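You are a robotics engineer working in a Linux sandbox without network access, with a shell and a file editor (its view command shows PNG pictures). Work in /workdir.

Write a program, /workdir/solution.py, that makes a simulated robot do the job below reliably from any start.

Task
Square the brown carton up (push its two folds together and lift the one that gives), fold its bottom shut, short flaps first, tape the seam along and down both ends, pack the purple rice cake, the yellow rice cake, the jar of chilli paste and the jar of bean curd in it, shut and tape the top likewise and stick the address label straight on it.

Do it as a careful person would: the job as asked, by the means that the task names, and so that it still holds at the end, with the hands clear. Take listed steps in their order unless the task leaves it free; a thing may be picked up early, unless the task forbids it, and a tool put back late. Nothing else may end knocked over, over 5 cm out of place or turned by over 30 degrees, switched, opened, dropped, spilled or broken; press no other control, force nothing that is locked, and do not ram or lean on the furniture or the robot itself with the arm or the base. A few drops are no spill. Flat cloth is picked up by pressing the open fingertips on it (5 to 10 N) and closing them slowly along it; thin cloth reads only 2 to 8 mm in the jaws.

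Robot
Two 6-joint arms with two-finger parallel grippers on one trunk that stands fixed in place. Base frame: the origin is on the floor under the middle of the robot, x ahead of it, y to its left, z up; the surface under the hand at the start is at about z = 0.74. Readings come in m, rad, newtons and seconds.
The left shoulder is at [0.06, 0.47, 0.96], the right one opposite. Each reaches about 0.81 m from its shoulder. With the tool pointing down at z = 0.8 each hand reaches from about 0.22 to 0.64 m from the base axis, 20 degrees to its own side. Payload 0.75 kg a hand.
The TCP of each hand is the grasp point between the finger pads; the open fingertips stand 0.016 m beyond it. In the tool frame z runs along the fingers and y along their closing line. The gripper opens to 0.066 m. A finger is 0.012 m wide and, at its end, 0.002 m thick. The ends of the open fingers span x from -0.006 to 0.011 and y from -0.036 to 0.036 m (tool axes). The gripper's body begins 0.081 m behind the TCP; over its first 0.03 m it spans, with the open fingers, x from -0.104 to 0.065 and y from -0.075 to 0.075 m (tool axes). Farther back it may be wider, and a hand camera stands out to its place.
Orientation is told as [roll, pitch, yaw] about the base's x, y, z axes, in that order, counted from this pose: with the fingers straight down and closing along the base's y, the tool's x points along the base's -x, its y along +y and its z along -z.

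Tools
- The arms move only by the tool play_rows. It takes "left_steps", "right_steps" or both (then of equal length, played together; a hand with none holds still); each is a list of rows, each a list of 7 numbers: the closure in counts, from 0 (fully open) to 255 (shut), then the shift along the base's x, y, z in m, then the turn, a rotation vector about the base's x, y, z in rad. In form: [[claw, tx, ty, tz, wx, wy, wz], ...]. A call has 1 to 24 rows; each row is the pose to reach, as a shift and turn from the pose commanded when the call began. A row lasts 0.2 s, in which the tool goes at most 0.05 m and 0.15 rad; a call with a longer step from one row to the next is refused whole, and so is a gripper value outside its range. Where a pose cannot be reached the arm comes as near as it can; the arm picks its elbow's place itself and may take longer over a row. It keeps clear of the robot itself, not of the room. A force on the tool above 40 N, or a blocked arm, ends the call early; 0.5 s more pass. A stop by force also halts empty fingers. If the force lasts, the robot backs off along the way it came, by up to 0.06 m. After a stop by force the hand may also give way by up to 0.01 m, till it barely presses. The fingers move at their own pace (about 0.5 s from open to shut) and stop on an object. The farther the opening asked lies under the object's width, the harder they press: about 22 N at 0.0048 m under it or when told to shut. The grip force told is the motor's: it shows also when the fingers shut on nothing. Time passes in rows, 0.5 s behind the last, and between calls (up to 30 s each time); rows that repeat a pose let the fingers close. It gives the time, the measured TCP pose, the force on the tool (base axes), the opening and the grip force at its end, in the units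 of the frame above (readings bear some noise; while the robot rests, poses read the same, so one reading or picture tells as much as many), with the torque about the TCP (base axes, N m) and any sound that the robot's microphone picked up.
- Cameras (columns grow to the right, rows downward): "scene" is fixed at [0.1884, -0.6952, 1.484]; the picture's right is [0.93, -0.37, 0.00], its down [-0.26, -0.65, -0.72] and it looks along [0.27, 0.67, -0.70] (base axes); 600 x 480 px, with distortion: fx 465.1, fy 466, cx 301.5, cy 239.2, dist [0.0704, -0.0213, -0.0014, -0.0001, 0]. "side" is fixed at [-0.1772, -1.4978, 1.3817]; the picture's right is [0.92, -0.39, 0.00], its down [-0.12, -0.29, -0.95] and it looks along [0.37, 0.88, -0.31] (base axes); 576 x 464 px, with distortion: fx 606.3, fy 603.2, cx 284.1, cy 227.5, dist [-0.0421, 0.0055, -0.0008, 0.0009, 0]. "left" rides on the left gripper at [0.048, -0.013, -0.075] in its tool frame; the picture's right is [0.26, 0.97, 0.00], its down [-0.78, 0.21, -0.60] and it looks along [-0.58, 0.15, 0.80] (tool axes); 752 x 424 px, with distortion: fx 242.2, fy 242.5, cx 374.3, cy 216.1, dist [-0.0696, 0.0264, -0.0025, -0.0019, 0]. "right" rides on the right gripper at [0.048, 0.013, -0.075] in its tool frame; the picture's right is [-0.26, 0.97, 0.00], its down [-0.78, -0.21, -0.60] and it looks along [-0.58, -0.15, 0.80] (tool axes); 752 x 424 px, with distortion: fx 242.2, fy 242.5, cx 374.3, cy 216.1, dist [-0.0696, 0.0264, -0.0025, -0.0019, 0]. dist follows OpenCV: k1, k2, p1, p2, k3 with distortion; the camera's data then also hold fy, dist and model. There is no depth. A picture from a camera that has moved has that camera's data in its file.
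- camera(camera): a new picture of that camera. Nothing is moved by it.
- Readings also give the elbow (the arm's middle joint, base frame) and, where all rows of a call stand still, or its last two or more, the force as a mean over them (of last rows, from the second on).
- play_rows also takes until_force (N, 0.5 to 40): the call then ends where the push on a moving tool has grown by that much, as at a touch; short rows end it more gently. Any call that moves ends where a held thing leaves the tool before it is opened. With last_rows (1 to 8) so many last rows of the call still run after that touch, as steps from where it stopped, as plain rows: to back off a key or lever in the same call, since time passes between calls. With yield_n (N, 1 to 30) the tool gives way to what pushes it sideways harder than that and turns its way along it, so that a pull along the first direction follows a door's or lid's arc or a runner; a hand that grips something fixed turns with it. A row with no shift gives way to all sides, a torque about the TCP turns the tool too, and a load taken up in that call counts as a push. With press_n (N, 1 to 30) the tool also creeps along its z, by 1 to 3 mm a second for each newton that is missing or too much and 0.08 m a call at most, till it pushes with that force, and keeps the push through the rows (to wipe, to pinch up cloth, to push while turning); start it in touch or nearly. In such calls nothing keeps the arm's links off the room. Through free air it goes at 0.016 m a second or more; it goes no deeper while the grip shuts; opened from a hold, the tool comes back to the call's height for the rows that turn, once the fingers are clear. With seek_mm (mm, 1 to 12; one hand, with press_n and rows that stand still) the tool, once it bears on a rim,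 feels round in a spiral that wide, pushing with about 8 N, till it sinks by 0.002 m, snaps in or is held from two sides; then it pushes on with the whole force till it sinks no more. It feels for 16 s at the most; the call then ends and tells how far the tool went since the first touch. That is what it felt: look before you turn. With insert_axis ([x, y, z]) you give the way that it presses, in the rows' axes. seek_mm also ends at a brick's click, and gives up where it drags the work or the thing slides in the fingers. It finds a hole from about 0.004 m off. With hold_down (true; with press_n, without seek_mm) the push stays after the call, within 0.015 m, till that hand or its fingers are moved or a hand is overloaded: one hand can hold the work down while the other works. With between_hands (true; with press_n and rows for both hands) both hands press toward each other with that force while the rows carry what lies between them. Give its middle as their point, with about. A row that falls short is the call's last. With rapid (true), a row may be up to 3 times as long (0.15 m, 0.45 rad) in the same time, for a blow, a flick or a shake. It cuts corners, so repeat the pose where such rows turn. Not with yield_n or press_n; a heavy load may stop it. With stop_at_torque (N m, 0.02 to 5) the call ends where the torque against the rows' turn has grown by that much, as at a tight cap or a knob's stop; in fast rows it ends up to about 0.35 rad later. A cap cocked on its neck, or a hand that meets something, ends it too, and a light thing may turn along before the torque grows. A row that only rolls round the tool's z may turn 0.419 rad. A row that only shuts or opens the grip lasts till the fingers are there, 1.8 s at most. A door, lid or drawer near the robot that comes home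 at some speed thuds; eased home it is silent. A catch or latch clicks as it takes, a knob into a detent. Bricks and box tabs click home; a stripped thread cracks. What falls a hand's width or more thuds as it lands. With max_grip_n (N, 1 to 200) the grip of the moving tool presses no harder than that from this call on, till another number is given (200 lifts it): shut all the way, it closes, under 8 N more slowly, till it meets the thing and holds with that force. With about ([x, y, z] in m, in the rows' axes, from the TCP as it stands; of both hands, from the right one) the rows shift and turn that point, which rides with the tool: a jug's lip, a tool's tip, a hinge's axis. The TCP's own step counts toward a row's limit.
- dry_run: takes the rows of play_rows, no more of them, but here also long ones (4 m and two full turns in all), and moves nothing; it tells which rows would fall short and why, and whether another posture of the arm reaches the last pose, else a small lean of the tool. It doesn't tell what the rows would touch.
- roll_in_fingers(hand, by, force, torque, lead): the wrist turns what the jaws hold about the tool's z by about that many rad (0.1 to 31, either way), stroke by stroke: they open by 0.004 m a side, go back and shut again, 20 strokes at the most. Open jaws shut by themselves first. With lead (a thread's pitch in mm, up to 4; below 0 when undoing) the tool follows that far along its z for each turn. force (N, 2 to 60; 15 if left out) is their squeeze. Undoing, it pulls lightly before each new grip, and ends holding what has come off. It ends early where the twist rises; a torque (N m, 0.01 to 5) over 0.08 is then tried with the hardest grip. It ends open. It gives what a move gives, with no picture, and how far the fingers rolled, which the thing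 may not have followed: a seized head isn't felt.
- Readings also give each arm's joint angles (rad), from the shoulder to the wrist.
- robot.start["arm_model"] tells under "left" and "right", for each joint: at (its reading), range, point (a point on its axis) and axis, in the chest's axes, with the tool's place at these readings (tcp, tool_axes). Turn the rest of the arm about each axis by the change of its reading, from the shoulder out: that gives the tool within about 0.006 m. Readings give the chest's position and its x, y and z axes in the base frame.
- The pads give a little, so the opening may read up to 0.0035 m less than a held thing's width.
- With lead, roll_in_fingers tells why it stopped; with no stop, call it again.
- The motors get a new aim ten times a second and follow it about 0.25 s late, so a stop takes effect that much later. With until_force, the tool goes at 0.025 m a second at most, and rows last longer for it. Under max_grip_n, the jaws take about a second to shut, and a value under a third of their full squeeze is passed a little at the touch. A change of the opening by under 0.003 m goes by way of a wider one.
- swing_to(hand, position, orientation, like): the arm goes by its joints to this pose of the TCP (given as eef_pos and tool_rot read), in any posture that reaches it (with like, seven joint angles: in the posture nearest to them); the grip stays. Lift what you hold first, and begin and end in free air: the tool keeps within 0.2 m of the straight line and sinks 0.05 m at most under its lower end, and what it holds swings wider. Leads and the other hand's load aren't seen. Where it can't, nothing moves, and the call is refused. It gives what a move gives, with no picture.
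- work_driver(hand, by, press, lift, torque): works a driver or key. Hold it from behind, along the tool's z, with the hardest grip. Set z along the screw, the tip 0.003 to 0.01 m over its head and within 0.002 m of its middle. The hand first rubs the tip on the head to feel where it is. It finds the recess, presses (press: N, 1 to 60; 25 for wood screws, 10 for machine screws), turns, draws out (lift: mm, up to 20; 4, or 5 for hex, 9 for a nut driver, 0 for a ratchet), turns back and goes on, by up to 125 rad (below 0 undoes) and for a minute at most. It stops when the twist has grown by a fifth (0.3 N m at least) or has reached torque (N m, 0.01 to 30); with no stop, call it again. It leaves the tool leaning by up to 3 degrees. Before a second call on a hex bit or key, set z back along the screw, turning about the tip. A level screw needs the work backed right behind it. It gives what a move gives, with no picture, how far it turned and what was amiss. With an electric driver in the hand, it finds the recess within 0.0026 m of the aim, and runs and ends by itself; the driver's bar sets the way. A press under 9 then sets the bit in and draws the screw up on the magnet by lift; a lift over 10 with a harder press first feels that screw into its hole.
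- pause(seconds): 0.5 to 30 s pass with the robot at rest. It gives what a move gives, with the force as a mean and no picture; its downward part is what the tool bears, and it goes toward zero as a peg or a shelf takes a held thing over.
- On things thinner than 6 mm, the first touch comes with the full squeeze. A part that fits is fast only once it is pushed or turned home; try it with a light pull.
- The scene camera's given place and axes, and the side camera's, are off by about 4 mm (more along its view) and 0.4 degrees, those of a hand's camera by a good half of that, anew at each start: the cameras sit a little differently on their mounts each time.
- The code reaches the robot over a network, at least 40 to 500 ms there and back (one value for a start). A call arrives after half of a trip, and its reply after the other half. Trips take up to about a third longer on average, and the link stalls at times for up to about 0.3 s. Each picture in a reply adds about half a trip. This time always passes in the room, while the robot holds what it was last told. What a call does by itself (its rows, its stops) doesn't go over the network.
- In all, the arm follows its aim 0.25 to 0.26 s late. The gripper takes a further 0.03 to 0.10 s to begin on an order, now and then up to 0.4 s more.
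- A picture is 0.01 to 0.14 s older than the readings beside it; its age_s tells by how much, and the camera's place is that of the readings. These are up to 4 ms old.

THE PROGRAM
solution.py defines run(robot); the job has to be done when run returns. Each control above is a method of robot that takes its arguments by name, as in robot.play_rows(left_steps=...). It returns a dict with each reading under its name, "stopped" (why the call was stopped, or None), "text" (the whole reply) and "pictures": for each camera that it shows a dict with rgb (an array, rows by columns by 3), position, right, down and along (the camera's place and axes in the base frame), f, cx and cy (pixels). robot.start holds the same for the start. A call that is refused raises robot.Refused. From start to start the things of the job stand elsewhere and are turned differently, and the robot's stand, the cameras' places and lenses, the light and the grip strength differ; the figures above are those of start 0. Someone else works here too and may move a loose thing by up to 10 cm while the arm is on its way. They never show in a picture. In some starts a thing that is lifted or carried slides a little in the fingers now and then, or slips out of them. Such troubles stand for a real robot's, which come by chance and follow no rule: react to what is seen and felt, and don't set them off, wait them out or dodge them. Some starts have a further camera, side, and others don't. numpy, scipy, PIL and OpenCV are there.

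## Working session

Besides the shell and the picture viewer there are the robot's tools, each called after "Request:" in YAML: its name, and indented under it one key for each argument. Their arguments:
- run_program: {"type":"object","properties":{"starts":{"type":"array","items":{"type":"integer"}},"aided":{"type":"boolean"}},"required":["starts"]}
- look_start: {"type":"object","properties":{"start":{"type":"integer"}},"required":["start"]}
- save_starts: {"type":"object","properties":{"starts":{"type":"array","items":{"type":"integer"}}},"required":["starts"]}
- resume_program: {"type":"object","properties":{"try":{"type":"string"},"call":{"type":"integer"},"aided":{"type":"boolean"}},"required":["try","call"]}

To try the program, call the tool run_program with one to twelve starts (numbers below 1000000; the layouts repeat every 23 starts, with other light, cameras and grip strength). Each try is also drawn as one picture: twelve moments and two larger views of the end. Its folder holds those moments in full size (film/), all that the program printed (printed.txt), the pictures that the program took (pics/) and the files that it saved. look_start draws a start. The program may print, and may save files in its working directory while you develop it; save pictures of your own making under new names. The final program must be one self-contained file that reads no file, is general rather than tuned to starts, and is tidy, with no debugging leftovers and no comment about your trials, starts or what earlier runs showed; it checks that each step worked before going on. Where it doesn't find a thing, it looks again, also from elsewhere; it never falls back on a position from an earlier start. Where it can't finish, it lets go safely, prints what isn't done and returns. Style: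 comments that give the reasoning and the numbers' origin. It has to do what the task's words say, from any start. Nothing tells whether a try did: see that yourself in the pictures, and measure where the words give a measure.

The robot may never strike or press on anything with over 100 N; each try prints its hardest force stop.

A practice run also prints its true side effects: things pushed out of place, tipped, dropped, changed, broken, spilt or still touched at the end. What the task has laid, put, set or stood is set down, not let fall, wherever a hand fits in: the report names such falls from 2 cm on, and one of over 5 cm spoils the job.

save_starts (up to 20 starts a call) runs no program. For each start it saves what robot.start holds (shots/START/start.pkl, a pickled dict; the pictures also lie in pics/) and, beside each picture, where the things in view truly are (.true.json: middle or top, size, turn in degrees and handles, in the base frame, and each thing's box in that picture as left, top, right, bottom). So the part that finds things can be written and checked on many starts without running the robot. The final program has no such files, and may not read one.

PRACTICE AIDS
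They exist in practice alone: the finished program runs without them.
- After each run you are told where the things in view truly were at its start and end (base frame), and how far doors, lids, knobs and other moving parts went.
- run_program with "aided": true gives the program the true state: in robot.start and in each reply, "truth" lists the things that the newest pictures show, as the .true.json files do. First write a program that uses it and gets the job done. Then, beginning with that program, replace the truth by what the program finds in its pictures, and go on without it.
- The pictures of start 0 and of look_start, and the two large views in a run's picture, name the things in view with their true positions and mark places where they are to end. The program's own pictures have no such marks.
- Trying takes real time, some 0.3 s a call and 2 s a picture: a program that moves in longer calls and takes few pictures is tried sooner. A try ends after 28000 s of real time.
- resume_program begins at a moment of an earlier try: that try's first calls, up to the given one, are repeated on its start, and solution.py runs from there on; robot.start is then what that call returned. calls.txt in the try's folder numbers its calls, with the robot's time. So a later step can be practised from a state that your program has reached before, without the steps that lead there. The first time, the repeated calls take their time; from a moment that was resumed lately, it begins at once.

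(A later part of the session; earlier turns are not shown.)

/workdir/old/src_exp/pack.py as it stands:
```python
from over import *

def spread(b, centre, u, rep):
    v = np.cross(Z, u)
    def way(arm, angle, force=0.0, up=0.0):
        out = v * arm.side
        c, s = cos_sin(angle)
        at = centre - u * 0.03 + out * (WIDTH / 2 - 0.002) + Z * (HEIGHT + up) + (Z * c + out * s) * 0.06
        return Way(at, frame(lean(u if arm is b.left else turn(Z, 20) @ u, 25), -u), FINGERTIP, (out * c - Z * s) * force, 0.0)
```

View /workdir/runs/072_start4/film.png

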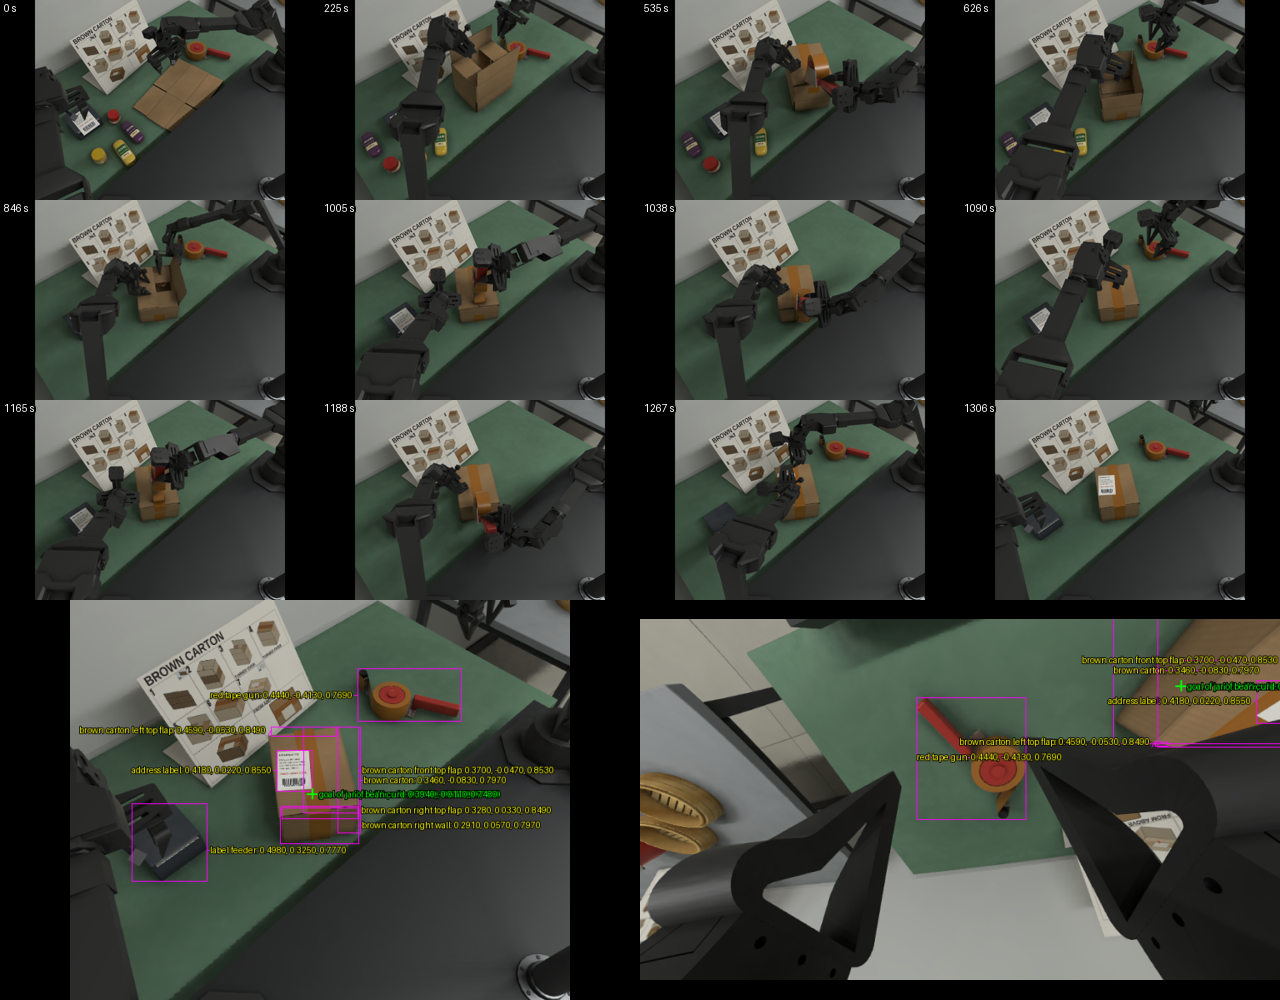

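```bash
cd /workdir; cat src/fold.py src/pack.py src/label.py src/job.py
```

```text
from square import *

# ---------------------------------------------------------------- folding flaps
# A crease springs back: held for some seconds at an angle, a flap comes to rest at 0.8 of it less 24 degrees.
# The long flaps pass only over short ones that lie level, so those are bent far into the carton.


def on_flap(carton, inward, angle, radius, R, point, force=0.0, gap=None, aside=0.0):
    """A tool point on the outside of the short flap that folds along `inward`."""
    c, s = cos_sin(angle)
    outside = Z * s - inward * c
    hinge = carton.at(0, aside, -0.005) - inward * LENGTH / 2
    return Way(hinge + (inward * s + Z * c) * radius + outside * 0.003, R, point, -outside * force, gap)


def on_short_flap(carton, inward, angle, force=0.0, flipped=False):
    """Fingertips that follow a short flap down into the carton, bearing first with one corner, then the other."""
    side = 1 if flipped else -1
    corners = (0.008, -0.006) if flipped else (-0.006, 0.008)
    return on_flap(carton, inward, angle, 0.06, frame(lean(inward, np.interp(angle, [60, 150], [32, 3])), inward * side),
                   vec(np.interp(angle, [60, 120], corners), 0, 0.016), force, 0.01)


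# The fingertips' way with a long flap: (inward from the wall, above the rim, push inward, push down).
LONG_FLAP_WAY = ((0, 0.066, 2, 0), (0.018, 0.064, 4, 1), (0.033, 0.058, 4, 1.5), (0.047, 0.048, 3, 2.5),
                 (0.058, 0.033, 2, 3.5), (0.064, 0.017, 1, 4), (0.066, 0, 0, 6))


def on_long_flap(carton, arm, inside, height, across=0.0, down=0.0):
    """Open fingers, well apart along the flap so that the carton does not turn.

    Each hand has that side up, and leans so far, as keeps its wrist's joints away from their ends."""
    inward = -carton.place.v * arm.side
    leans, corner = ((44, 35), HEEL) if arm.side > 0 else ((34, 28), TOE)
    return Way(carton.at(-0.035, 0, height + 0.002) + inward * (inside - WIDTH / 2 - 0.002),
               frame(lean(inward, np.interp(inside, [0.02, 0.06], leans)), Z * arm.side), corner, inward * across - Z * down, 0.06)


def fold_long_flaps(w, *arms):
    """These hands fold the long flaps on their sides and keep them down."""
    carton = w.carton
    outside = {arm: min(0.062 * cos_sin(carton.long[int(arm is w.left)])[1], 0) - 0.022 for arm in arms}
    w.travel({arm: on_long_flap(carton, arm, outside[arm] - 0.01, 0.085) for arm in arms})
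    w.go({arm: on_long_flap(carton, arm, outside[arm], 0.062) for arm in arms}, within=0.003)
    for stages in (LONG_FLAP_WAY[:2], LONG_FLAP_WAY[2:3], LONG_FLAP_WAY[3:4], LONG_FLAP_WAY[4:]):
        went = w.move({arm: [on_long_flap(carton, arm, *stage) for stage in stages] for arm in arms}, step=0.011)
        if not went or max(np.linalg.norm(arm.behind()) for arm in arms) > 0.024:
            raise Failed("a long flap jams on a short one")


def leave_long_flaps(w):
    w.robot.pause(seconds=7)
    w.go({arm: [on_long_flap(w.carton, arm, *stage[:2]) for stage in LONG_FLAP_WAY[-2:1:-1]]
          + [on_long_flap(w.carton, arm, -0.03, 0.08)] for arm in w.arms})
    w.expect(short=(90, 90), long=(50, 50))


def drag_by_flap(w, goal, distance=0.015, degrees=5):
    """Bring the open carton this near to its place, by the long flap on its right."""
    carton, right = w.carton, w.right
    for _ in range(3):
        start = carton.place
        if start.near(goal, distance, degrees):
            return

        def pinch(place, up=0.0, gap=None):
            along = -lean(-place.v, carton.long[0])
            return Way(place.at(0.03, -WIDTH / 2, carton.rim) + along * (FLAP - 0.022 + up), frame(-along, place.u), gap=gap)

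        w.travel({right: pinch(start, 0.06, 0.04)})
        w.go({right: pinch(start)}, within=0.002)
        w.grip(right, 0.0)
        w.move({right: [pinch(start.toward(goal, t)) for t in np.linspace(0, 1, 9)]}, step=0.02)
        w.grip(right, 0.04)
        w.go({right: pinch(goal, 0.06)})
        w.expect(place=goal)
        w.see_carton()
    if not carton.place.near(goal, distance + 0.01, degrees + 3):
        raise Failed("the carton could not be brought to its place")


def fold_bottom(w):
    carton = w.carton

    def short_flaps(angle, force=0.0):
        return {arm: on_short_flap(carton, carton.place.u * arm.side, angle, force, flipped=True) for arm in w.arms}

    drag_by_flap(w, w.plan.standing, 0.025, 10)
    w.travel({arm: way.moved(Z * 0.06 - carton.place.u * arm.side * 0.02, gap=0.01) for arm, way in short_flaps(-25).items()})
    w.go(short_flaps(-20), within=0.003)
    w.move([short_flaps(angle, 3) for angle in (*range(-10, 151, 10), 157)], step=0.02)
    w.robot.pause(seconds=7)
    w.move([short_flaps(angle) for angle in range(150, 59, -10)], step=0.02)
    w.go({arm: arm.goal.moved(Z * 0.08) for arm in w.arms})
    w.expect(short=(90, 90))
    w.see_carton()
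    drag_by_flap(w, w.plan.taping)
    fold_long_flaps(w, *w.arms)
    leave_long_flaps(w)


def fold_top(w):
    """The goods leave room to overbend only the near short flap; the right hand holds the far one down.

    It stands astride the right long flap, so its outer finger also keeps the carton from sliding."""
    carton, (left, right) = w.carton, w.arms
    w.see_carton()
    u = carton.place.u
    astride = turn(u, 20) @ frame(lean(-u, 40), -Z)

    def short_flaps(angle, force=0.0):
        """On its way down the outer finger keeps 0.015 m from the wall."""
        finger = vec(np.interp(angle, [30, 70], [-0.006, 0.008]), -FULL_OPENING / 2, 0.016)
        return {left: on_short_flap(carton, u, angle, force),
                right: on_flap(carton, -u, angle, np.interp(angle, [40, 90], [0.062, 0.055]), astride, finger, force,
                               FULL_OPENING, np.interp(angle, [40, 90], [-0.062, -0.041]))}

    w.travel({arm: way.moved(Z * 0.04, gap=way.gap) for arm, way in short_flaps(-20).items()})
    w.go(short_flaps(-20), within=0.003)
    w.move([short_flaps(angle, 2 if angle < 50 else 3) for angle in range(0, 101, 10)], step=0.02)
    w.move({right: right.goal.moved(carton.place.v * 0.011)}, step=0.005)
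    # The cakes stop the near flap at about 146 degrees.
    w.move({left: [on_short_flap(carton, u, angle, 3) for angle in range(105, 156, 10)]}, step=0.02)
    w.robot.pause(seconds=10)
    w.move({left: [on_short_flap(carton, u, angle) for angle in range(135, 59, -15)]}, step=0.02)
    w.expect(short=(90, 90))
    fold_long_flaps(w, left)
    leaving = right.goal.moved(push=Z * 0)
    w.go({right: [leaving.moved(carton.place.axes @ offset) for offset in (vec(0.02, -0.02, 0.02), vec(0.07, -0.04, 0.06))]})
    w.expect(long=(carton.long[0], 90))
    fold_long_flaps(w, right)
    leave_long_flaps(w)


def turn_over(w):
    """Clamp the carton between the open left fingers, which roll it over, and the right fingertips as a pivot."""
    carton, (left, right) = w.carton, w.arms
    start, end = carton.place, w.plan.packing
    # The clamp sits at the carton's centre of weight, this far from its bottom.
    depth = 0.085

    def clamp(t, force=9.0, out=0.0, up=0.0):
        c, s = cos_sin(180 * t)
        place = start.toward(end, t)
        # Half-way, with the left hand level, the carton is swung to where that wrist is not stretched.
        v = place.moved(yaw=(-10 - place.yaw) * s).v
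        at = place.at(z=np.interp(t, [0, 1], [UPSIDE_DOWN - depth, depth]) + up)
        half = WIDTH / 2 + 0.002 + out
        return {left: Way(at + v * (half + 0.007 * abs(cos_sin(42 * c)[1])), turn(v, -20 - 180 * t) @ frame(lean(-v, 90 - 42 * c), Z),
                          (0.002, 0, 0.016), -v * force, FULL_OPENING),
                right: Way(at - v * half, frame(lean(turn(Z, 20) @ v, 60), Z), (0.008, 0, 0.016), v * force, 0.0)}

    w.travel(clamp(0, 0, 0.04, 0.1))
    w.go(clamp(0, 0, 0.015), within=0.002)
    w.move(clamp(0), step=0.005)
    w.move([clamp(t, up=0.03 + 0.065 * abs(cos_sin(180 * t)[1]) ** 0.5) for t in (0, 0.05, *np.arange(1, 11) / 10)], step=0.015)
    w.move(clamp(1, up=-0.002), step=0.008)
    w.go([clamp(1, 0, 0.02), clamp(1, 0, 0.04, 0.04)])
    w.expect(place=end, rim=UPRIGHT, short=(0, 0), long=(0, 0))
    w.see_carton()
    drag_by_flap(w, end)
from fold import *

# ---------------------------------------------------------------- packing


def spread_long_flaps(w):
    """Bend the long flaps outward, so that the hand's rail passes between them."""
    carton = w.carton

    def inside(angle, force=0.0, up=0.0):
        c, s = cos_sin(angle)
        return {arm: Way(carton.at(-0.05, arm.side * (WIDTH / 2 - 0.002), up - BOARD) + (Z * c + out * s) * 0.068,
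                         frame(lean(unit(carton.place.u * 0.5 - out), 9), turn(Z, twist) @ -out), (-0.004, 0, 0.016), (out * c - Z * s) * force, 0.0)
                for arm, twist in zip(w.arms, (0, -30)) for out in [carton.place.v * arm.side]}

    start = -10 - max(*carton.long, 0)
    w.travel(inside(start, 0, 0.045))
    w.go(inside(start), within=0.003)
    w.move([inside(angle, 2) for angle in (0, 20, 40, 60)], step=0.01, hold=10)
    w.go([inside(30, 0, 0.02), inside(30, 0, 0.05)])
    w.expect(long=(-25, -25))
    w.see_carton()


def put_in(w, thing, side):
    """Cakes lie side by side at the near end, jars stand at the far end; `side` is -1 or 1."""
    left, place = w.left, w.carton.place
    u, pitch = place.u, packing_pitch(thing)
    # The hand turns or rolls a little, which keeps its rail in the middle of the opening.
    if is_jar(thing):
        R, at, slant = turn(Z, side * 20) @ frame(lean(u, pitch), -u), place.at(0.068, side * 0.031, 0.049), 0.025
    else:
        R, at, slant = turn(u, side * 13) @ frame(lean(u, pitch), -u), place.at(-0.03, side * 0.029, 0.033), 0
    over = Way(place.at(-0.02, 0, 0.245), frame(lean(u, 26), -u))
    entry, low = Way(at - u * slant + Z * 0.12, R), Way(at - u * slant * 0.4 + Z * 0.04, R)
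    w.travel({left: over}, pace=0.7)
    w.go({left: entry}, within=0.003)
    w.move({left: [low, Way(at, R)]}, step=0.01)
    if left.behind()[2] < -0.02:
        w.go({left: [entry, over]}, step=0.02)
        raise Failed("the %s does not go down into the carton" % thing.name)
    left.empty()
    w.grip(left, 0.062)
    w.note(thing, None)
    w.move({left: [low, entry, over]}, step=0.02)


def pack(w):
    if max(w.carton.long) > -15:
        spread_long_flaps(w)
    w.rest(w.right)
    for thing, side in zip(w.goods, (-1, 1, -1, 1)):
        if thing.place:
            pitch = packing_pitch(thing)
            if best_grasp(w, w.room, thing, thing.place, (pitch,))[1] < 0.004:
                move_aside(w, thing)
            pick(w, thing, (pitch,))
            put_in(w, thing, side)
from tape import *

# ---------------------------------------------------------------- the label


def pinching(at, along, gap=None):
    """The left fingers one above the other, pointing along the label and 30 degrees down."""
    return Way(at, frame(lean(along, 60), -np.cross(Z, along)), gap=gap)


def take_label(w):
    """Pinch the end that overhangs the feeder and peel the label up."""
    left, feeder = w.left, w.feeder
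    for _ in range(4):
        planned = feeder.place
        w.travel({left: w.gaze(left, planned.at(z=FEEDER[2]), planned.u, 15, 0.13)})
        if not w.find(feeder, [w.view("left", left)], 0.05, left):
            w.find_again(feeder, left)
        elif feeder.place.near(planned, 0.035, 20):
            break
    u = feeder.place.u
    pinch = pinching(feeder.place.at(0.004 - LABEL[0] / 2, 0, FEEDER[2] + 0.009), u, 0.03)
    w.travel({left: pinch.moved(Z * 0.02 - u * 0.045, gap=0.03)})
    w.go({left: pinch.moved(-u * 0.03)}, within=0.002)
    w.go({left: pinch}, within=0.002)
    w.grip(left, 0.0)
    w.move({left: [pinch.moved(Z * up - u * back) for up, back in ((0.02, 0.005), (0.05, 0.02), (0.16, 0.04))]}, step=0.009)


def stick_label(w):
    """Lay the hanging label beside the tape, far end first, and press it on."""
    carton, (left, right) = w.carton, w.arms
    take_label(w)
    u, v, aside = carton.place.u, carton.place.v, 0.041

    def holding(x, z, gap=None):
        return pinching(carton.at(x, aside, z + 0.001), u, gap)

    def pressing(x, z, force=0.0, y=0.0):
        return Way(carton.at(x, aside + y, z + 0.001), frame(lean(v, 15), -v), HEEL, -Z * force, 0.03)

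    def press(x):
        w.go({right: [pressing(x, 0.03), pressing(x, 0.01)]})
        w.move({right: pressing(x, 0, 8)}, step=0.005, hold=2)

    w.travel({left: holding(-0.023, 0.11), right: pressing(0.04, 0.09, y=-0.04)}, pace=0.6)
    w.go({left: holding(-0.023, 0.09)}, within=0.002)
    w.look(left, right)
    w.go({left: [holding(x, z) for x, z in ((-0.023, 0.072), (-0.032, 0.058), (-0.042, 0.04), (-0.048, 0.018))]}, step=0.006)
    press(0.035)
    w.grip(left, 0.015)
    w.move({left: holding(-0.085, 0.025)}, step=0.006)
    w.go({left: holding(-0.12, 0.09)})
    for x in (0, -0.03):
        w.go({right: right.goal.moved(Z * 0.02, push=Z * 0)})
        press(x)
    w.go({right: [pressing(-0.03, 0.03), pressing(-0.03, 0.09, y=-0.03)]})
    w.see_carton()
    w.rest(left, right)
from label import *

# ---------------------------------------------------------------- the job

STEPS = [("finding the things", Worker.survey), ("clearing the place", clear_the_place),
         ("squaring the carton up", square_up), ("standing it on its top", stand_on_its_top),
         ("folding the bottom", fold_bottom), ("taping the bottom", tape_shut), ("turning it over", turn_over),
         ("packing", pack), ("folding the top", fold_top), ("taping the top", tape_shut), ("sticking the label on", stick_label)]
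TRIES = 4


def let_go(w):
    """Draw both hands back and set down what they hold."""
    w.withdraw()
    for _ in range(2):
        try:
            if w.left.held:
                set_aside(w, w.left.held, packing_pitch(w.left.held))
            if w.right.held:
                put_gun_back(w)
            return
        except (Failed, w.robot.Refused):
            w.withdraw()


def attempt(w, name, step):
    """Each step begins with a look at how things are, so after a trouble it is simply begun anew."""
    for _ in range(TRIES):
        try:
            step(w)
            return True
        except (Failed, w.robot.Refused) as trouble:
            print("Trouble with %s: %s." % (name, trouble))
            let_go(w)
    return False


def run(robot):
    w = Worker(robot)
    for number, (name, step) in enumerate(STEPS):
        if not attempt(w, name, step):
            print("Not done: %s." % ", ".join(name for name, _ in STEPS[number:]))
            return
    print("The carton is packed, taped and labelled.")
```

```bash
cd /workdir; cat src/eyes.py src/goods.py
```

```text
from motion import *

# ---------------------------------------------------------------- finding things

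CELL = 0.004
GRID = np.stack(np.meshgrid(np.arange(0.05, 0.95, CELL), np.arange(-0.8, 0.7, CELL), TABLE, indexing="ij"), -1)[:, :, 0]


def oblong(length, width, u0=0.0, v0=0.0, hollow=None):
    """A region in a thing's own axes; with `hollow` only a rim of that width."""
    def region(u, v):
        depth = np.minimum(length / 2 - np.abs(u - u0), width / 2 - np.abs(v - v0))
        return (depth > 0) & (depth < (hollow or 1))
    return region


def ring(inner, outer, u0=0.0, v0=0.0):
    return lambda u, v: np.abs(np.hypot(u - u0, v - v0) - (inner + outer) / 2) <= (outer - inner) / 2


class Thing:
    """Something on the table: what it looks like and where it was last seen.

    Its patches (colours, height, region, weight) serve the search; its outline, in `colours`
    against what is `behind` it, serves the fit."""

    def __init__(self, name, shape, colours, patches, yaws=(0,), convex=True, behind=(GREEN,), face=None):
        self.name, self.shape, self.colours, self.patches, self.yaws = name, shape, colours, patches, yaws
        self.convex, self.behind, self.face = convex, behind, face or shape
        self.place = None

    def search(self, views, others=(), within=None):
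        """The place at which the patches best match the pictures laid over the table, if any does.

        A pixel counts for a patch where it has the patch's colour, and against it where the table shows."""
        free = [~view.silhouette(others, 2) if others else True for view in views]
        maps = []
        for colours, height, _, _ in self.patches:
            votes = np.array([view.sample((view.shows(*colours) & clear) * 1 - (view.shows(GREEN) & (GREEN not in colours)),
                                          GRID + Z * height) for view, clear in zip(views, free)])
            voters = len(views) if GREEN in colours else np.maximum(np.abs(votes).sum(axis=0), 1)
            maps.append((votes.sum(axis=0) / voters).astype(np.float32))
        near = np.linalg.norm(GRID - self.place.centre, axis=2) < within if within else True
        steps = np.arange(-66, 67) * CELL
        offsets = np.stack(np.meshgrid(steps, steps, 0.0, indexing="ij"), -1)[:, :, 0]
        best, place = 0.0, None
        for yaw in self.yaws:
            u, v, _ = np.moveaxis(offsets @ turn(Z, yaw), -1, 0)
            scores = []
            for evidence, (_, _, region, weight) in zip(maps, self.patches):
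                kernel = region(u, v).astype(np.float32)
                scores.append(cv2.filter2D(evidence, -1, kernel / kernel.sum(), borderType=cv2.BORDER_CONSTANT) * weight)
            # The first patch has to be there: at least a quarter of it.
            score = np.where(near & (scores[0] > 0.25 * self.patches[0][3]), sum(scores), 0)
            if score.max() > best:
                best, place = score.max(), Place(*GRID.reshape(-1, 3)[score.argmax(), :2], yaw)
        return place

    def fit(self, views, place, others=(), trusted=None):
        outlines = outlines_of(views, self.face(place), self.colours, others, self.convex, self.behind)
        return Fit(lambda *values: self.face(Place(*values)), place.values, (0.02, 0.02, 15), outlines, trusted)


def outlines_of(views, parts, colours, others=(), convex=False, behind=(GREEN,), slack=0.015):
    """In each picture the border of the coloured pieces that lie mostly where the parts are expected."""
    outlines = []
    for view in views:
        distance = np.linalg.norm(np.vstack(parts).mean(axis=0) - view.position)
        expected = view.silhouette(parts, slack * view.f / distance)
        mask = view.shows(*colours) & ~(view.silhouette(others, 2) if others else np.False_)
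        # Closing joins across creases and gaps; opening takes off the fringes of other things.
        pieces = [piece for piece in blobs(grow(grow(grow(grow(mask, -1), 3), -4), 2), 25)
                  if (piece & expected).sum() > 0.6 * piece.sum()]
        if pieces:
            mask = grow(np.any(pieces, axis=0), 1) & mask | np.any(pieces, axis=0)
            if convex:
                hull = cv2.convexHull(np.argwhere(mask)[:, ::-1].astype(np.int32))
                mask = cv2.fillConvexPoly(np.zeros(mask.shape, np.uint8), hull, 1) > 0
            outlines.append(view.outline(mask, behind))
    return outlines


def cake(name, colour):
    """A band of print runs round its middle, so the ends count most."""
    return Thing(name, cake_shape, (colour,), [((colour,), 0.022, oblong(0.112, 0.04), 0.5),
                                               ((colour,), 0.022, oblong(0.026, 0.036, 0.043), 0.5),
                                               ((colour,), 0.022, oblong(0.026, 0.036, -0.043), 0.5),
                                               ((GREEN,), 0.015, oblong(0.16, 0.09, hollow=0.012), 0.3)], range(-90, 90, 10))


def jar(name, colour):
    return Thing(name, jar_shape, (colour,), [((colour,), JAR_HEIGHT, ring(0, 0.021), 1),
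                                              ((GREEN,), JAR_HEIGHT, ring(0.03, 0.04), 0.5)])


def things_of_the_job():
    """In the order of the search: what is found first hides its colours from the later ones."""
    return [
        Thing("flat carton", flat_shape, (BROWN,), [((BROWN,), 0.012, oblong(0.4, 0.27), 1),
                                                    ((GREEN,), 0.005, oblong(0.46, 0.33, hollow=0.02), 0.5)],
              range(-135, -44, 5)),
        Thing("tape gun", gun_shape, (RED, ORANGE), [((ORANGE,), 0.053, ring(0.04, 0.053, *ROLL[:2]), 1),
                                                     ((RED,), 0.053, ring(0, 0.034, *ROLL[:2]), 1),
                                                     ((RED,), 0.04, oblong(0.125, 0.018, *HANDLE[:2]), 1)],
              range(-180, 180, 6), convex=False),
        cake("purple rice cake", PURPLE), cake("yellow rice cake", YELLOW),
        jar("jar of chilli paste", RED), jar("jar of bean curd", YELLOW),
        Thing("leaflet", leaflet_shape, (), [((LIGHT,), 0.015, oblong(0.03, 0.39, 0.02), 1),
                                             ((GREEN,), 0, oblong(0.03, 0.41, -0.02), 1),
                                             ((CREAM, BROWN), 0.13, oblong(0.08, 0.39, 0.08), 3)], range(-40, 41, 4)),
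        Thing("label feeder", feeder_shape, (LIGHT,), [((LIGHT,), FEEDER[2], oblong(0.108, 0.07), 1),
                                                       ((DARK,), FEEDER[2], oblong(0.115, 0.108, 0.026, hollow=0.014), 1),
                                                       ((GREEN,), 0.04, oblong(0.23, 0.2, 0.015, hollow=0.02), 0.7)],
              range(-60, 61, 6), convex=False, behind=(GREEN, DARK), face=label_shape)]


class Carton:
    """The squared carton: its place, the height of its rim and the angles of its upper flaps."""

    def __init__(self, place, rim):
        self.place, self.rim, self.short, self.long = place, rim, (0, 0), (0, 0)

    def shape(self, x, y, yaw, *angles):
        return carton_shape(Place(x, y, yaw), self.rim, angles[:2], angles[2:])

    @property
    def values(self):
        return vec(*self.place.values, *self.short, *self.long)

    def at(self, u=0.0, v=0.0, z=0.0):
        """A point counted from the middle of the rim."""
        return self.place.at(u, v, self.rim + z)


class Worker(Robot):
    """The robot with its cameras and what it knows of the things."""

    def __init__(self, robot):
        super().__init__(robot)
        self.casts = {name: colour_cast(picture["rgb"]) for name, picture in robot.start["pictures"].items()}
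        self.scene_error = np.zeros(6)
        self.things = {thing.name: thing for thing in things_of_the_job()}
        self.flat, self.gun, *_, self.leaflet, self.feeder = self.things.values()
        self.goods = [thing for name, thing in self.things.items() if "cake" in name or "jar" in name]
        self.table = self.plan = self.tube = self.carton = None

    def view(self, name, arm=None):
        return View(self.robot.camera(camera=name)["pictures"][name], self.casts[name], arm)

    def look(self, *arms):
        """Pictures from the scene camera and from these hands."""
        return [self.view("scene").corrected(self.scene_error)] + [self.view(arm.name, arm) for arm in arms]

    def gaze(self, arm, target, toward, pitch, distance):
        """A way point from which the hand's camera has the target in the clear strip beside the fingers.

        The hand leans by `pitch` toward the level direction, or further if it has no room like that."""
        toward = unit(toward * vec(1, 1, 0))
        point = vec(0.048, -0.013 * arm.side, -0.075) + vec(-0.3, 0.12 * arm.side, 1) * (distance + 0.075)
        ways = [Way(target, frame(lean(toward, pitch + more), -toward), point, gap=FULL_OPENING) for more in (0, 7, -7, 14, 21, 28)]
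        return max(ways, key=lambda way: min(self.room.room_for(arm, [way]), 0.03))

    def alike(self, thing):
        """The parts of other things that could be mistaken for this one."""
        colours = set(thing.patches[0][0] + thing.colours) if thing.colours else {BROWN}
        return [part for other in self.things.values() if other is not thing and other.place
                and colours & set(other.colours) for part in other.shape(other.place)]

    def find(self, thing, views, within=None, trusted=None):
        """Search the pictures for the thing and fit its outline. Returns the fit, or None if it doesn't show."""
        others = self.alike(thing)
        place = thing.search(views, others, within)
        if place is None:
            return None
        if thing.colours:
            fit = thing.fit(views, place, others, trusted)
            if fit.support < 25 or fit.agreement < 0.5:
                return None
            place = Place(*fit.values)
        self.note(thing, place)
        return fit if thing.colours else True

    def survey(self):
        """Look over the table, from further poses until everything has been found."""
        views = [View(self.robot.start["pictures"]["scene"], self.casts["scene"])]
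        for count, (x, y, pitch, yaw) in enumerate(((0.27, 0.16, -3, -15), (0.33, 0.37, -3, -20), (0.42, 0.25, -12, 0),
                                                    (0.3, 0.15, 10, 30), (0.4, 0.45, 15, -45))):
            self.travel({arm: Way(vec(x, y * arm.side, 1.13), turn(Z, yaw * arm.side) @ turn(Y, -pitch) @ DOWN, gap=FULL_OPENING)
                         for arm in self.arms})
            views += [self.view(arm.name, arm) for arm in self.arms]
            views += [self.view("scene")] if count % 2 else []
            fit = count and self.find(self.flat, views)
            if not fit:
                continue
            # The large carton shows how each camera is off, so the small things agree between the pictures.
            aligned = [fit.corrected(view) for view in views]
            self.scene_error = fit.errors.get("scene", self.scene_error)
            for thing in self.things.values():
                if thing is not self.flat:
                    self.note(thing, None)
            missing = [thing.name for thing in self.things.values() if thing is not self.flat and not self.find(thing, aligned)]
            if set(missing) <= {"leaflet"}:
                green = blobs(grow(np.any([view.sample(view.shows(GREEN), GRID, False) for view in aligned], axis=0), -2), 1000)
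                self.table = ConvexHull(GRID[np.any(green, axis=0)][:, :2]).equations
                return
        raise Failed("not everything was found on the table")

    def on_table(self, points):
        """How far the outermost point lies within the table's edge."""
        return -(points[:, :2] @ self.table[:, :2].T + self.table[:, 2]).max()

    def find_again(self, thing, arm):
        """Look for a thing that is not where it was: round its last place first, then over the whole table."""
        for x, y, within in ((*thing.place.centre[:2], 0.18), (0.4, 0.3 * arm.side, None), (0.55, 0.1 * arm.side, None),
                             (0.3, 0.05 * arm.side, None)):
            target = vec(np.clip(x, 0.3, 0.58), y, TABLE)
            self.travel({arm: self.gaze(arm, target, target - arm.shoulder, 5, 0.3)})
            if self.find(thing, self.look(arm), within):
                return
        raise Failed("the %s is nowhere to be seen" % thing.name)

    def stand_back(self, target):
        """Both hands go where their cameras see the target from either side; returns the pictures."""
        self.travel({arm: self.gaze(arm, target, X * 0.5 - Y * arm.side, 20, 0.27) for arm in self.arms})
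        return self.look(*self.arms)

    def rest(self, *arms):
        self.travel({arm: Way(vec(0.3, 0.4 * arm.side, 1.08), DOWN, gap=FULL_OPENING) for arm in arms})

    def fit_carton(self, views, shape, guess, spread, trusted=None):
        """Fit a shape of the carton; if it isn't where it was, search from places round about."""
        gun = gun_shape(self.gun.place) if self.gun.place else ()
        best = None
        for dx, dy in ((0, 0), (0.06, 0), (-0.06, 0), (0, 0.06), (0, -0.06)):
            start = vec(guess[0] + dx, guess[1] + dy, *guess[2:])
            fit = Fit(shape, start, spread, outlines_of(views, shape(*start), (BROWN, ORANGE), gun), trusted)
            best = max(best or fit, fit, key=lambda fit: fit.support * fit.agreement)
            if best.support > 60 and best.agreement > 0.75:
                break
        if best.support < 40 or best.agreement < 0.65:
            raise Failed("the carton does not look as it should")
        self.room.put("carton", best.parts)
        return best

    def expect(self, **changes):
        """Take note of what has been done to the carton."""
        vars(self.carton).update(changes)
        self.room.put("carton", self.carton.shape(*self.carton.values))

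    def see_carton(self, views=None, trusted=None):
        """Measure the carton's place and flaps; without pictures given, from poses that suit."""
        carton = self.carton
        if views is None:
            views = self.stand_back(carton.at(z=-0.02))
        fit = self.fit_carton(views, carton.shape, carton.values, (0.02, 0.02, 5, 8, 8, 8, 8), trusted)
        carton.place, carton.short, carton.long = Place(*fit.values[:3]), fit.values[3:5], fit.values[5:]
        return fit
from eyes import *

# ---------------------------------------------------------------- where the work is done


class Plan:
    """The carton's places during the job.

    They lie where both arms reach with bent wrists, and as far to the right as the feeder demands.
    For taping the seam runs at a slant, so that the gun passes the arms' plate at its near end."""

    def __init__(self, w):
        feeder, gun = feeder_shape(w.feeder.place), gun_shape(w.gun.place)
        neighbours = [(gun, 0.055), (feeder, 0.05)] + [(leaflet_shape(w.leaflet.place), 0.015)] * bool(w.leaflet.place)
        self.gun = None

        def first_clear(places, margin):
            gaps = [min(separation([place.box((LENGTH, WIDTH, UPSIDE_DOWN))], feeder), margin) for place in places]
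            return places[int(np.argmax(gaps))]

        def flat_fits(place):
            """A finger has to get in beside each fold; moving the carton less is better."""
            gaps = [separation(flat_shape(place), parts) - margin for parts, margin in neighbours]
            return min(*gaps, 0) - 0.05 * np.linalg.norm(place.centre[:2] - (0.445, -0.13))

        shifts = np.arange(0, 0.071, 0.005)
        self.flat = max((Place(x, y, -90) for x in (0.435, 0.445) for y in np.arange(-0.22, -0.07, 0.005)), key=flat_fits)
        self.squared = first_clear([Place(0.43, -0.12 - shift, -90) for shift in shifts], 0.135)
        self.standing = first_clear([Place(0.39, -0.08 - shift, -90) for shift in shifts], 0.06)
        self.taping = first_clear([Place(0.382 - shift / 5, -0.07 - shift, -31 - 50 * shift) for shift in shifts], 0.05)
        self.packing = first_clear([Place(0.4 - shift / 5, -0.025 - shift, -32 - 100 * shift) for shift in shifts], 0.035)

    def kept_free(self, flat):
        """The space that the carton and the left hand beside it need, the flat carton's way included."""
        return [np.vstack(flat_shape(flat) + flat_shape(self.flat)), self.flat.box((0.08, 0.09, 0.1), u=-FLAT[0] / 2),
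                self.squared.box((0.24, 0.12, 0.1), u=-LENGTH / 2), self.standing.box((LENGTH + 0.04, WIDTH + 0.04, 0.1)),
                *(place.box((LENGTH + 0.04, WIDTH + 0.05, 0.1)) for place in (self.taping, self.packing))]


# ---------------------------------------------------------------- the goods

def is_jar(thing):
    return thing.shape is jar_shape


class Grasp:
    """The left hand's fingers astride one of the goods, leaning by `pitch` toward the heading `yaw`."""

    def __init__(self, thing, place, yaw, pitch):
        self.yaw, self.pitch = yaw, pitch
        toward = turn(Z, yaw) @ X
        # A cake is held beyond its middle, so that the hand stays clear of the carton's near end.
        at = place.at(z=0.04) if is_jar(thing) else place.at(z=0.021) + toward * 0.012
        self.way = Way(at, frame(lean(toward, pitch), -toward), gap=FULL_OPENING)

    def back(self, distance):
        return self.way.moved(-self.way.R[:, 2] * distance, gap=FULL_OPENING)


def packing_pitch(thing):
    """The lean that lets the hand's body pass over the carton's flaps while the thing stands level in it."""
    return 30 if is_jar(thing) else 15


def best_grasp(w, room, thing, place, pitches):
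    """The grasp with the most room round the hand, and that room."""
    outward = heading(place.centre - w.left.shoulder)
    best = (-np.inf, None, -1.0)
    for pitch in pitches:
        for yaw in outward + np.arange(-120, 121, 15) if is_jar(thing) else (place.yaw, place.yaw + 180):
            grasp = Grasp(thing, place, yaw, pitch)
            ways = [grasp.back(distance) for distance in (0, 0.03, 0.07)] + [grasp.way.moved(Z * 0.05)]
            clear = room.room_for(w.left, ways, [thing.name])
            score = min(clear, 0.015) - 1e-5 * abs(wrap(yaw - outward)) - 1e-4 * abs(pitch - pitches[0])
            best = max(best, (score, grasp, clear), key=lambda entry: entry[0])
    return best[1:]


def room_when_packed(w, thing, place):
    """The room round the hand that takes the thing from this place when the carton stands open."""
    room = w.room.plus("carton", carton_shape(w.plan.packing, UPRIGHT, (0, 0), (-30, -30)))
    for gone in (w.flat, *w.goods[:w.goods.index(thing)]):
        room.drop(gone.name)
    return best_grasp(w, room, thing, place, (packing_pitch(thing),))[1]


def pick(w, thing, pitches):
    """Take one of the goods, after a last look from just in front of it. Returns the grasp."""
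    left = w.left
    for _ in range(5):
        planned = thing.place
        grasp, clear = best_grasp(w, w.room, thing, planned, pitches)
        if clear < -0.004:
            raise Failed("the fingers have no room round the %s" % thing.name)
        w.travel({left: grasp.back(0.07)})
        if not w.find(thing, [w.view("left", left)], 0.05, left):
            w.find_again(thing, left)
            continue
        if not thing.place.near(planned, 0.025, 180 if is_jar(thing) else 15):
            continue
        turned = 0 if is_jar(thing) else wrap(thing.place.yaw - planned.yaw, 180)
        grasp = Grasp(thing, thing.place, grasp.yaw + turned, grasp.pitch)
        w.go({left: grasp.back(0.05)}, within=0.002)
        if w.move({left: grasp.way}, step=0.015) and left.behind() @ grasp.way.R[:, 2] < 0.01:
            w.grip(left, 0.0)
            if 0.042 < left.width < 0.058:
                points = (thing.shape(thing.place)[0][::3] - grasp.way.p) @ grasp.way.R
                left.carry(thing, 2.2, points.mean(axis=0), points)
                w.room.drop(thing.name)
                w.go({left: grasp.way.moved(Z * 0.05)}, step=0.02)
                return grasp
            w.grip(left, FULL_OPENING)
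        w.go({left: grasp.back(0.07)})
    raise Failed("the %s could not be gripped" % thing.name)


def free_spot(w, thing, pitch):
    """A place on the table, out of the way, from which the thing can be packed later; and the grasp there."""
    busy = w.plan.kept_free(w.flat.place or w.plan.flat)
    others = [part for other in (*w.goods, w.feeder) if other is not thing and other.place for part in other.shape(other.place)]
    crowd = Room().plus("others", others).plus("work", busy)
    spots = []
    for x, y, yaw in itertools.product(np.arange(0.3, 0.65, 0.02), np.arange(0.14, 0.62, 0.02), (0,) if is_jar(thing) else range(-90, 90, 30)):
        place = Place(x, y, yaw)
        points = thing.shape(place)[0]
        if w.on_table(points) > 0.03:
            spots.append((min(crowd.distance(points).min(), 0.045) - 0.03 * np.hypot(x - 0.42, y - 0.3), place))
    for _, place in sorted(spots, key=lambda spot: -spot[0])[:300]:
        grasp, clear = best_grasp(w, w.room, thing, place, (pitch,))
        if clear > 0.012 and room_when_packed(w, thing, place) > 0.018:
            return place, grasp
    raise Failed("there is no room to set the %s down" % thing.name)


def set_aside(w, thing, pitch):
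    """Set what the left hand holds down on a free spot."""
    left = w.left
    place, grasp = free_spot(w, thing, pitch)
    w.travel({left: grasp.way.moved(Z * 0.05)}, pace=0.7)
    w.move({left: grasp.way.moved(-Z * 0.001)}, step=0.012)
    left.empty()
    w.grip(left, FULL_OPENING)
    w.note(thing, place)
    w.go({left: grasp.back(0.07)})


def move_aside(w, thing):
    first = packing_pitch(thing)
    set_aside(w, thing, pick(w, thing, (first, 15, 0, -15, -30, 45)).pitch)


def clear_the_place(w):
    """Goods that would be in the carton's way, or out of reach beside it, go further left; the freest first."""
    w.plan = w.plan or Plan(w)
    busy = w.plan.kept_free(w.flat.place)
    for _ in range(2 * len(w.goods)):
        in_the_way = [thing for thing in w.goods if separation(thing.shape(thing.place), busy) < 0.008
                      or room_when_packed(w, thing, thing.place) < 0.008]
        if not in_the_way:
            return
        move_aside(w, max(in_the_way, key=lambda thing: best_grasp(w, w.room, thing, thing.place, (15, -15))[1]))
    raise Failed("the goods could not be cleared away")
```

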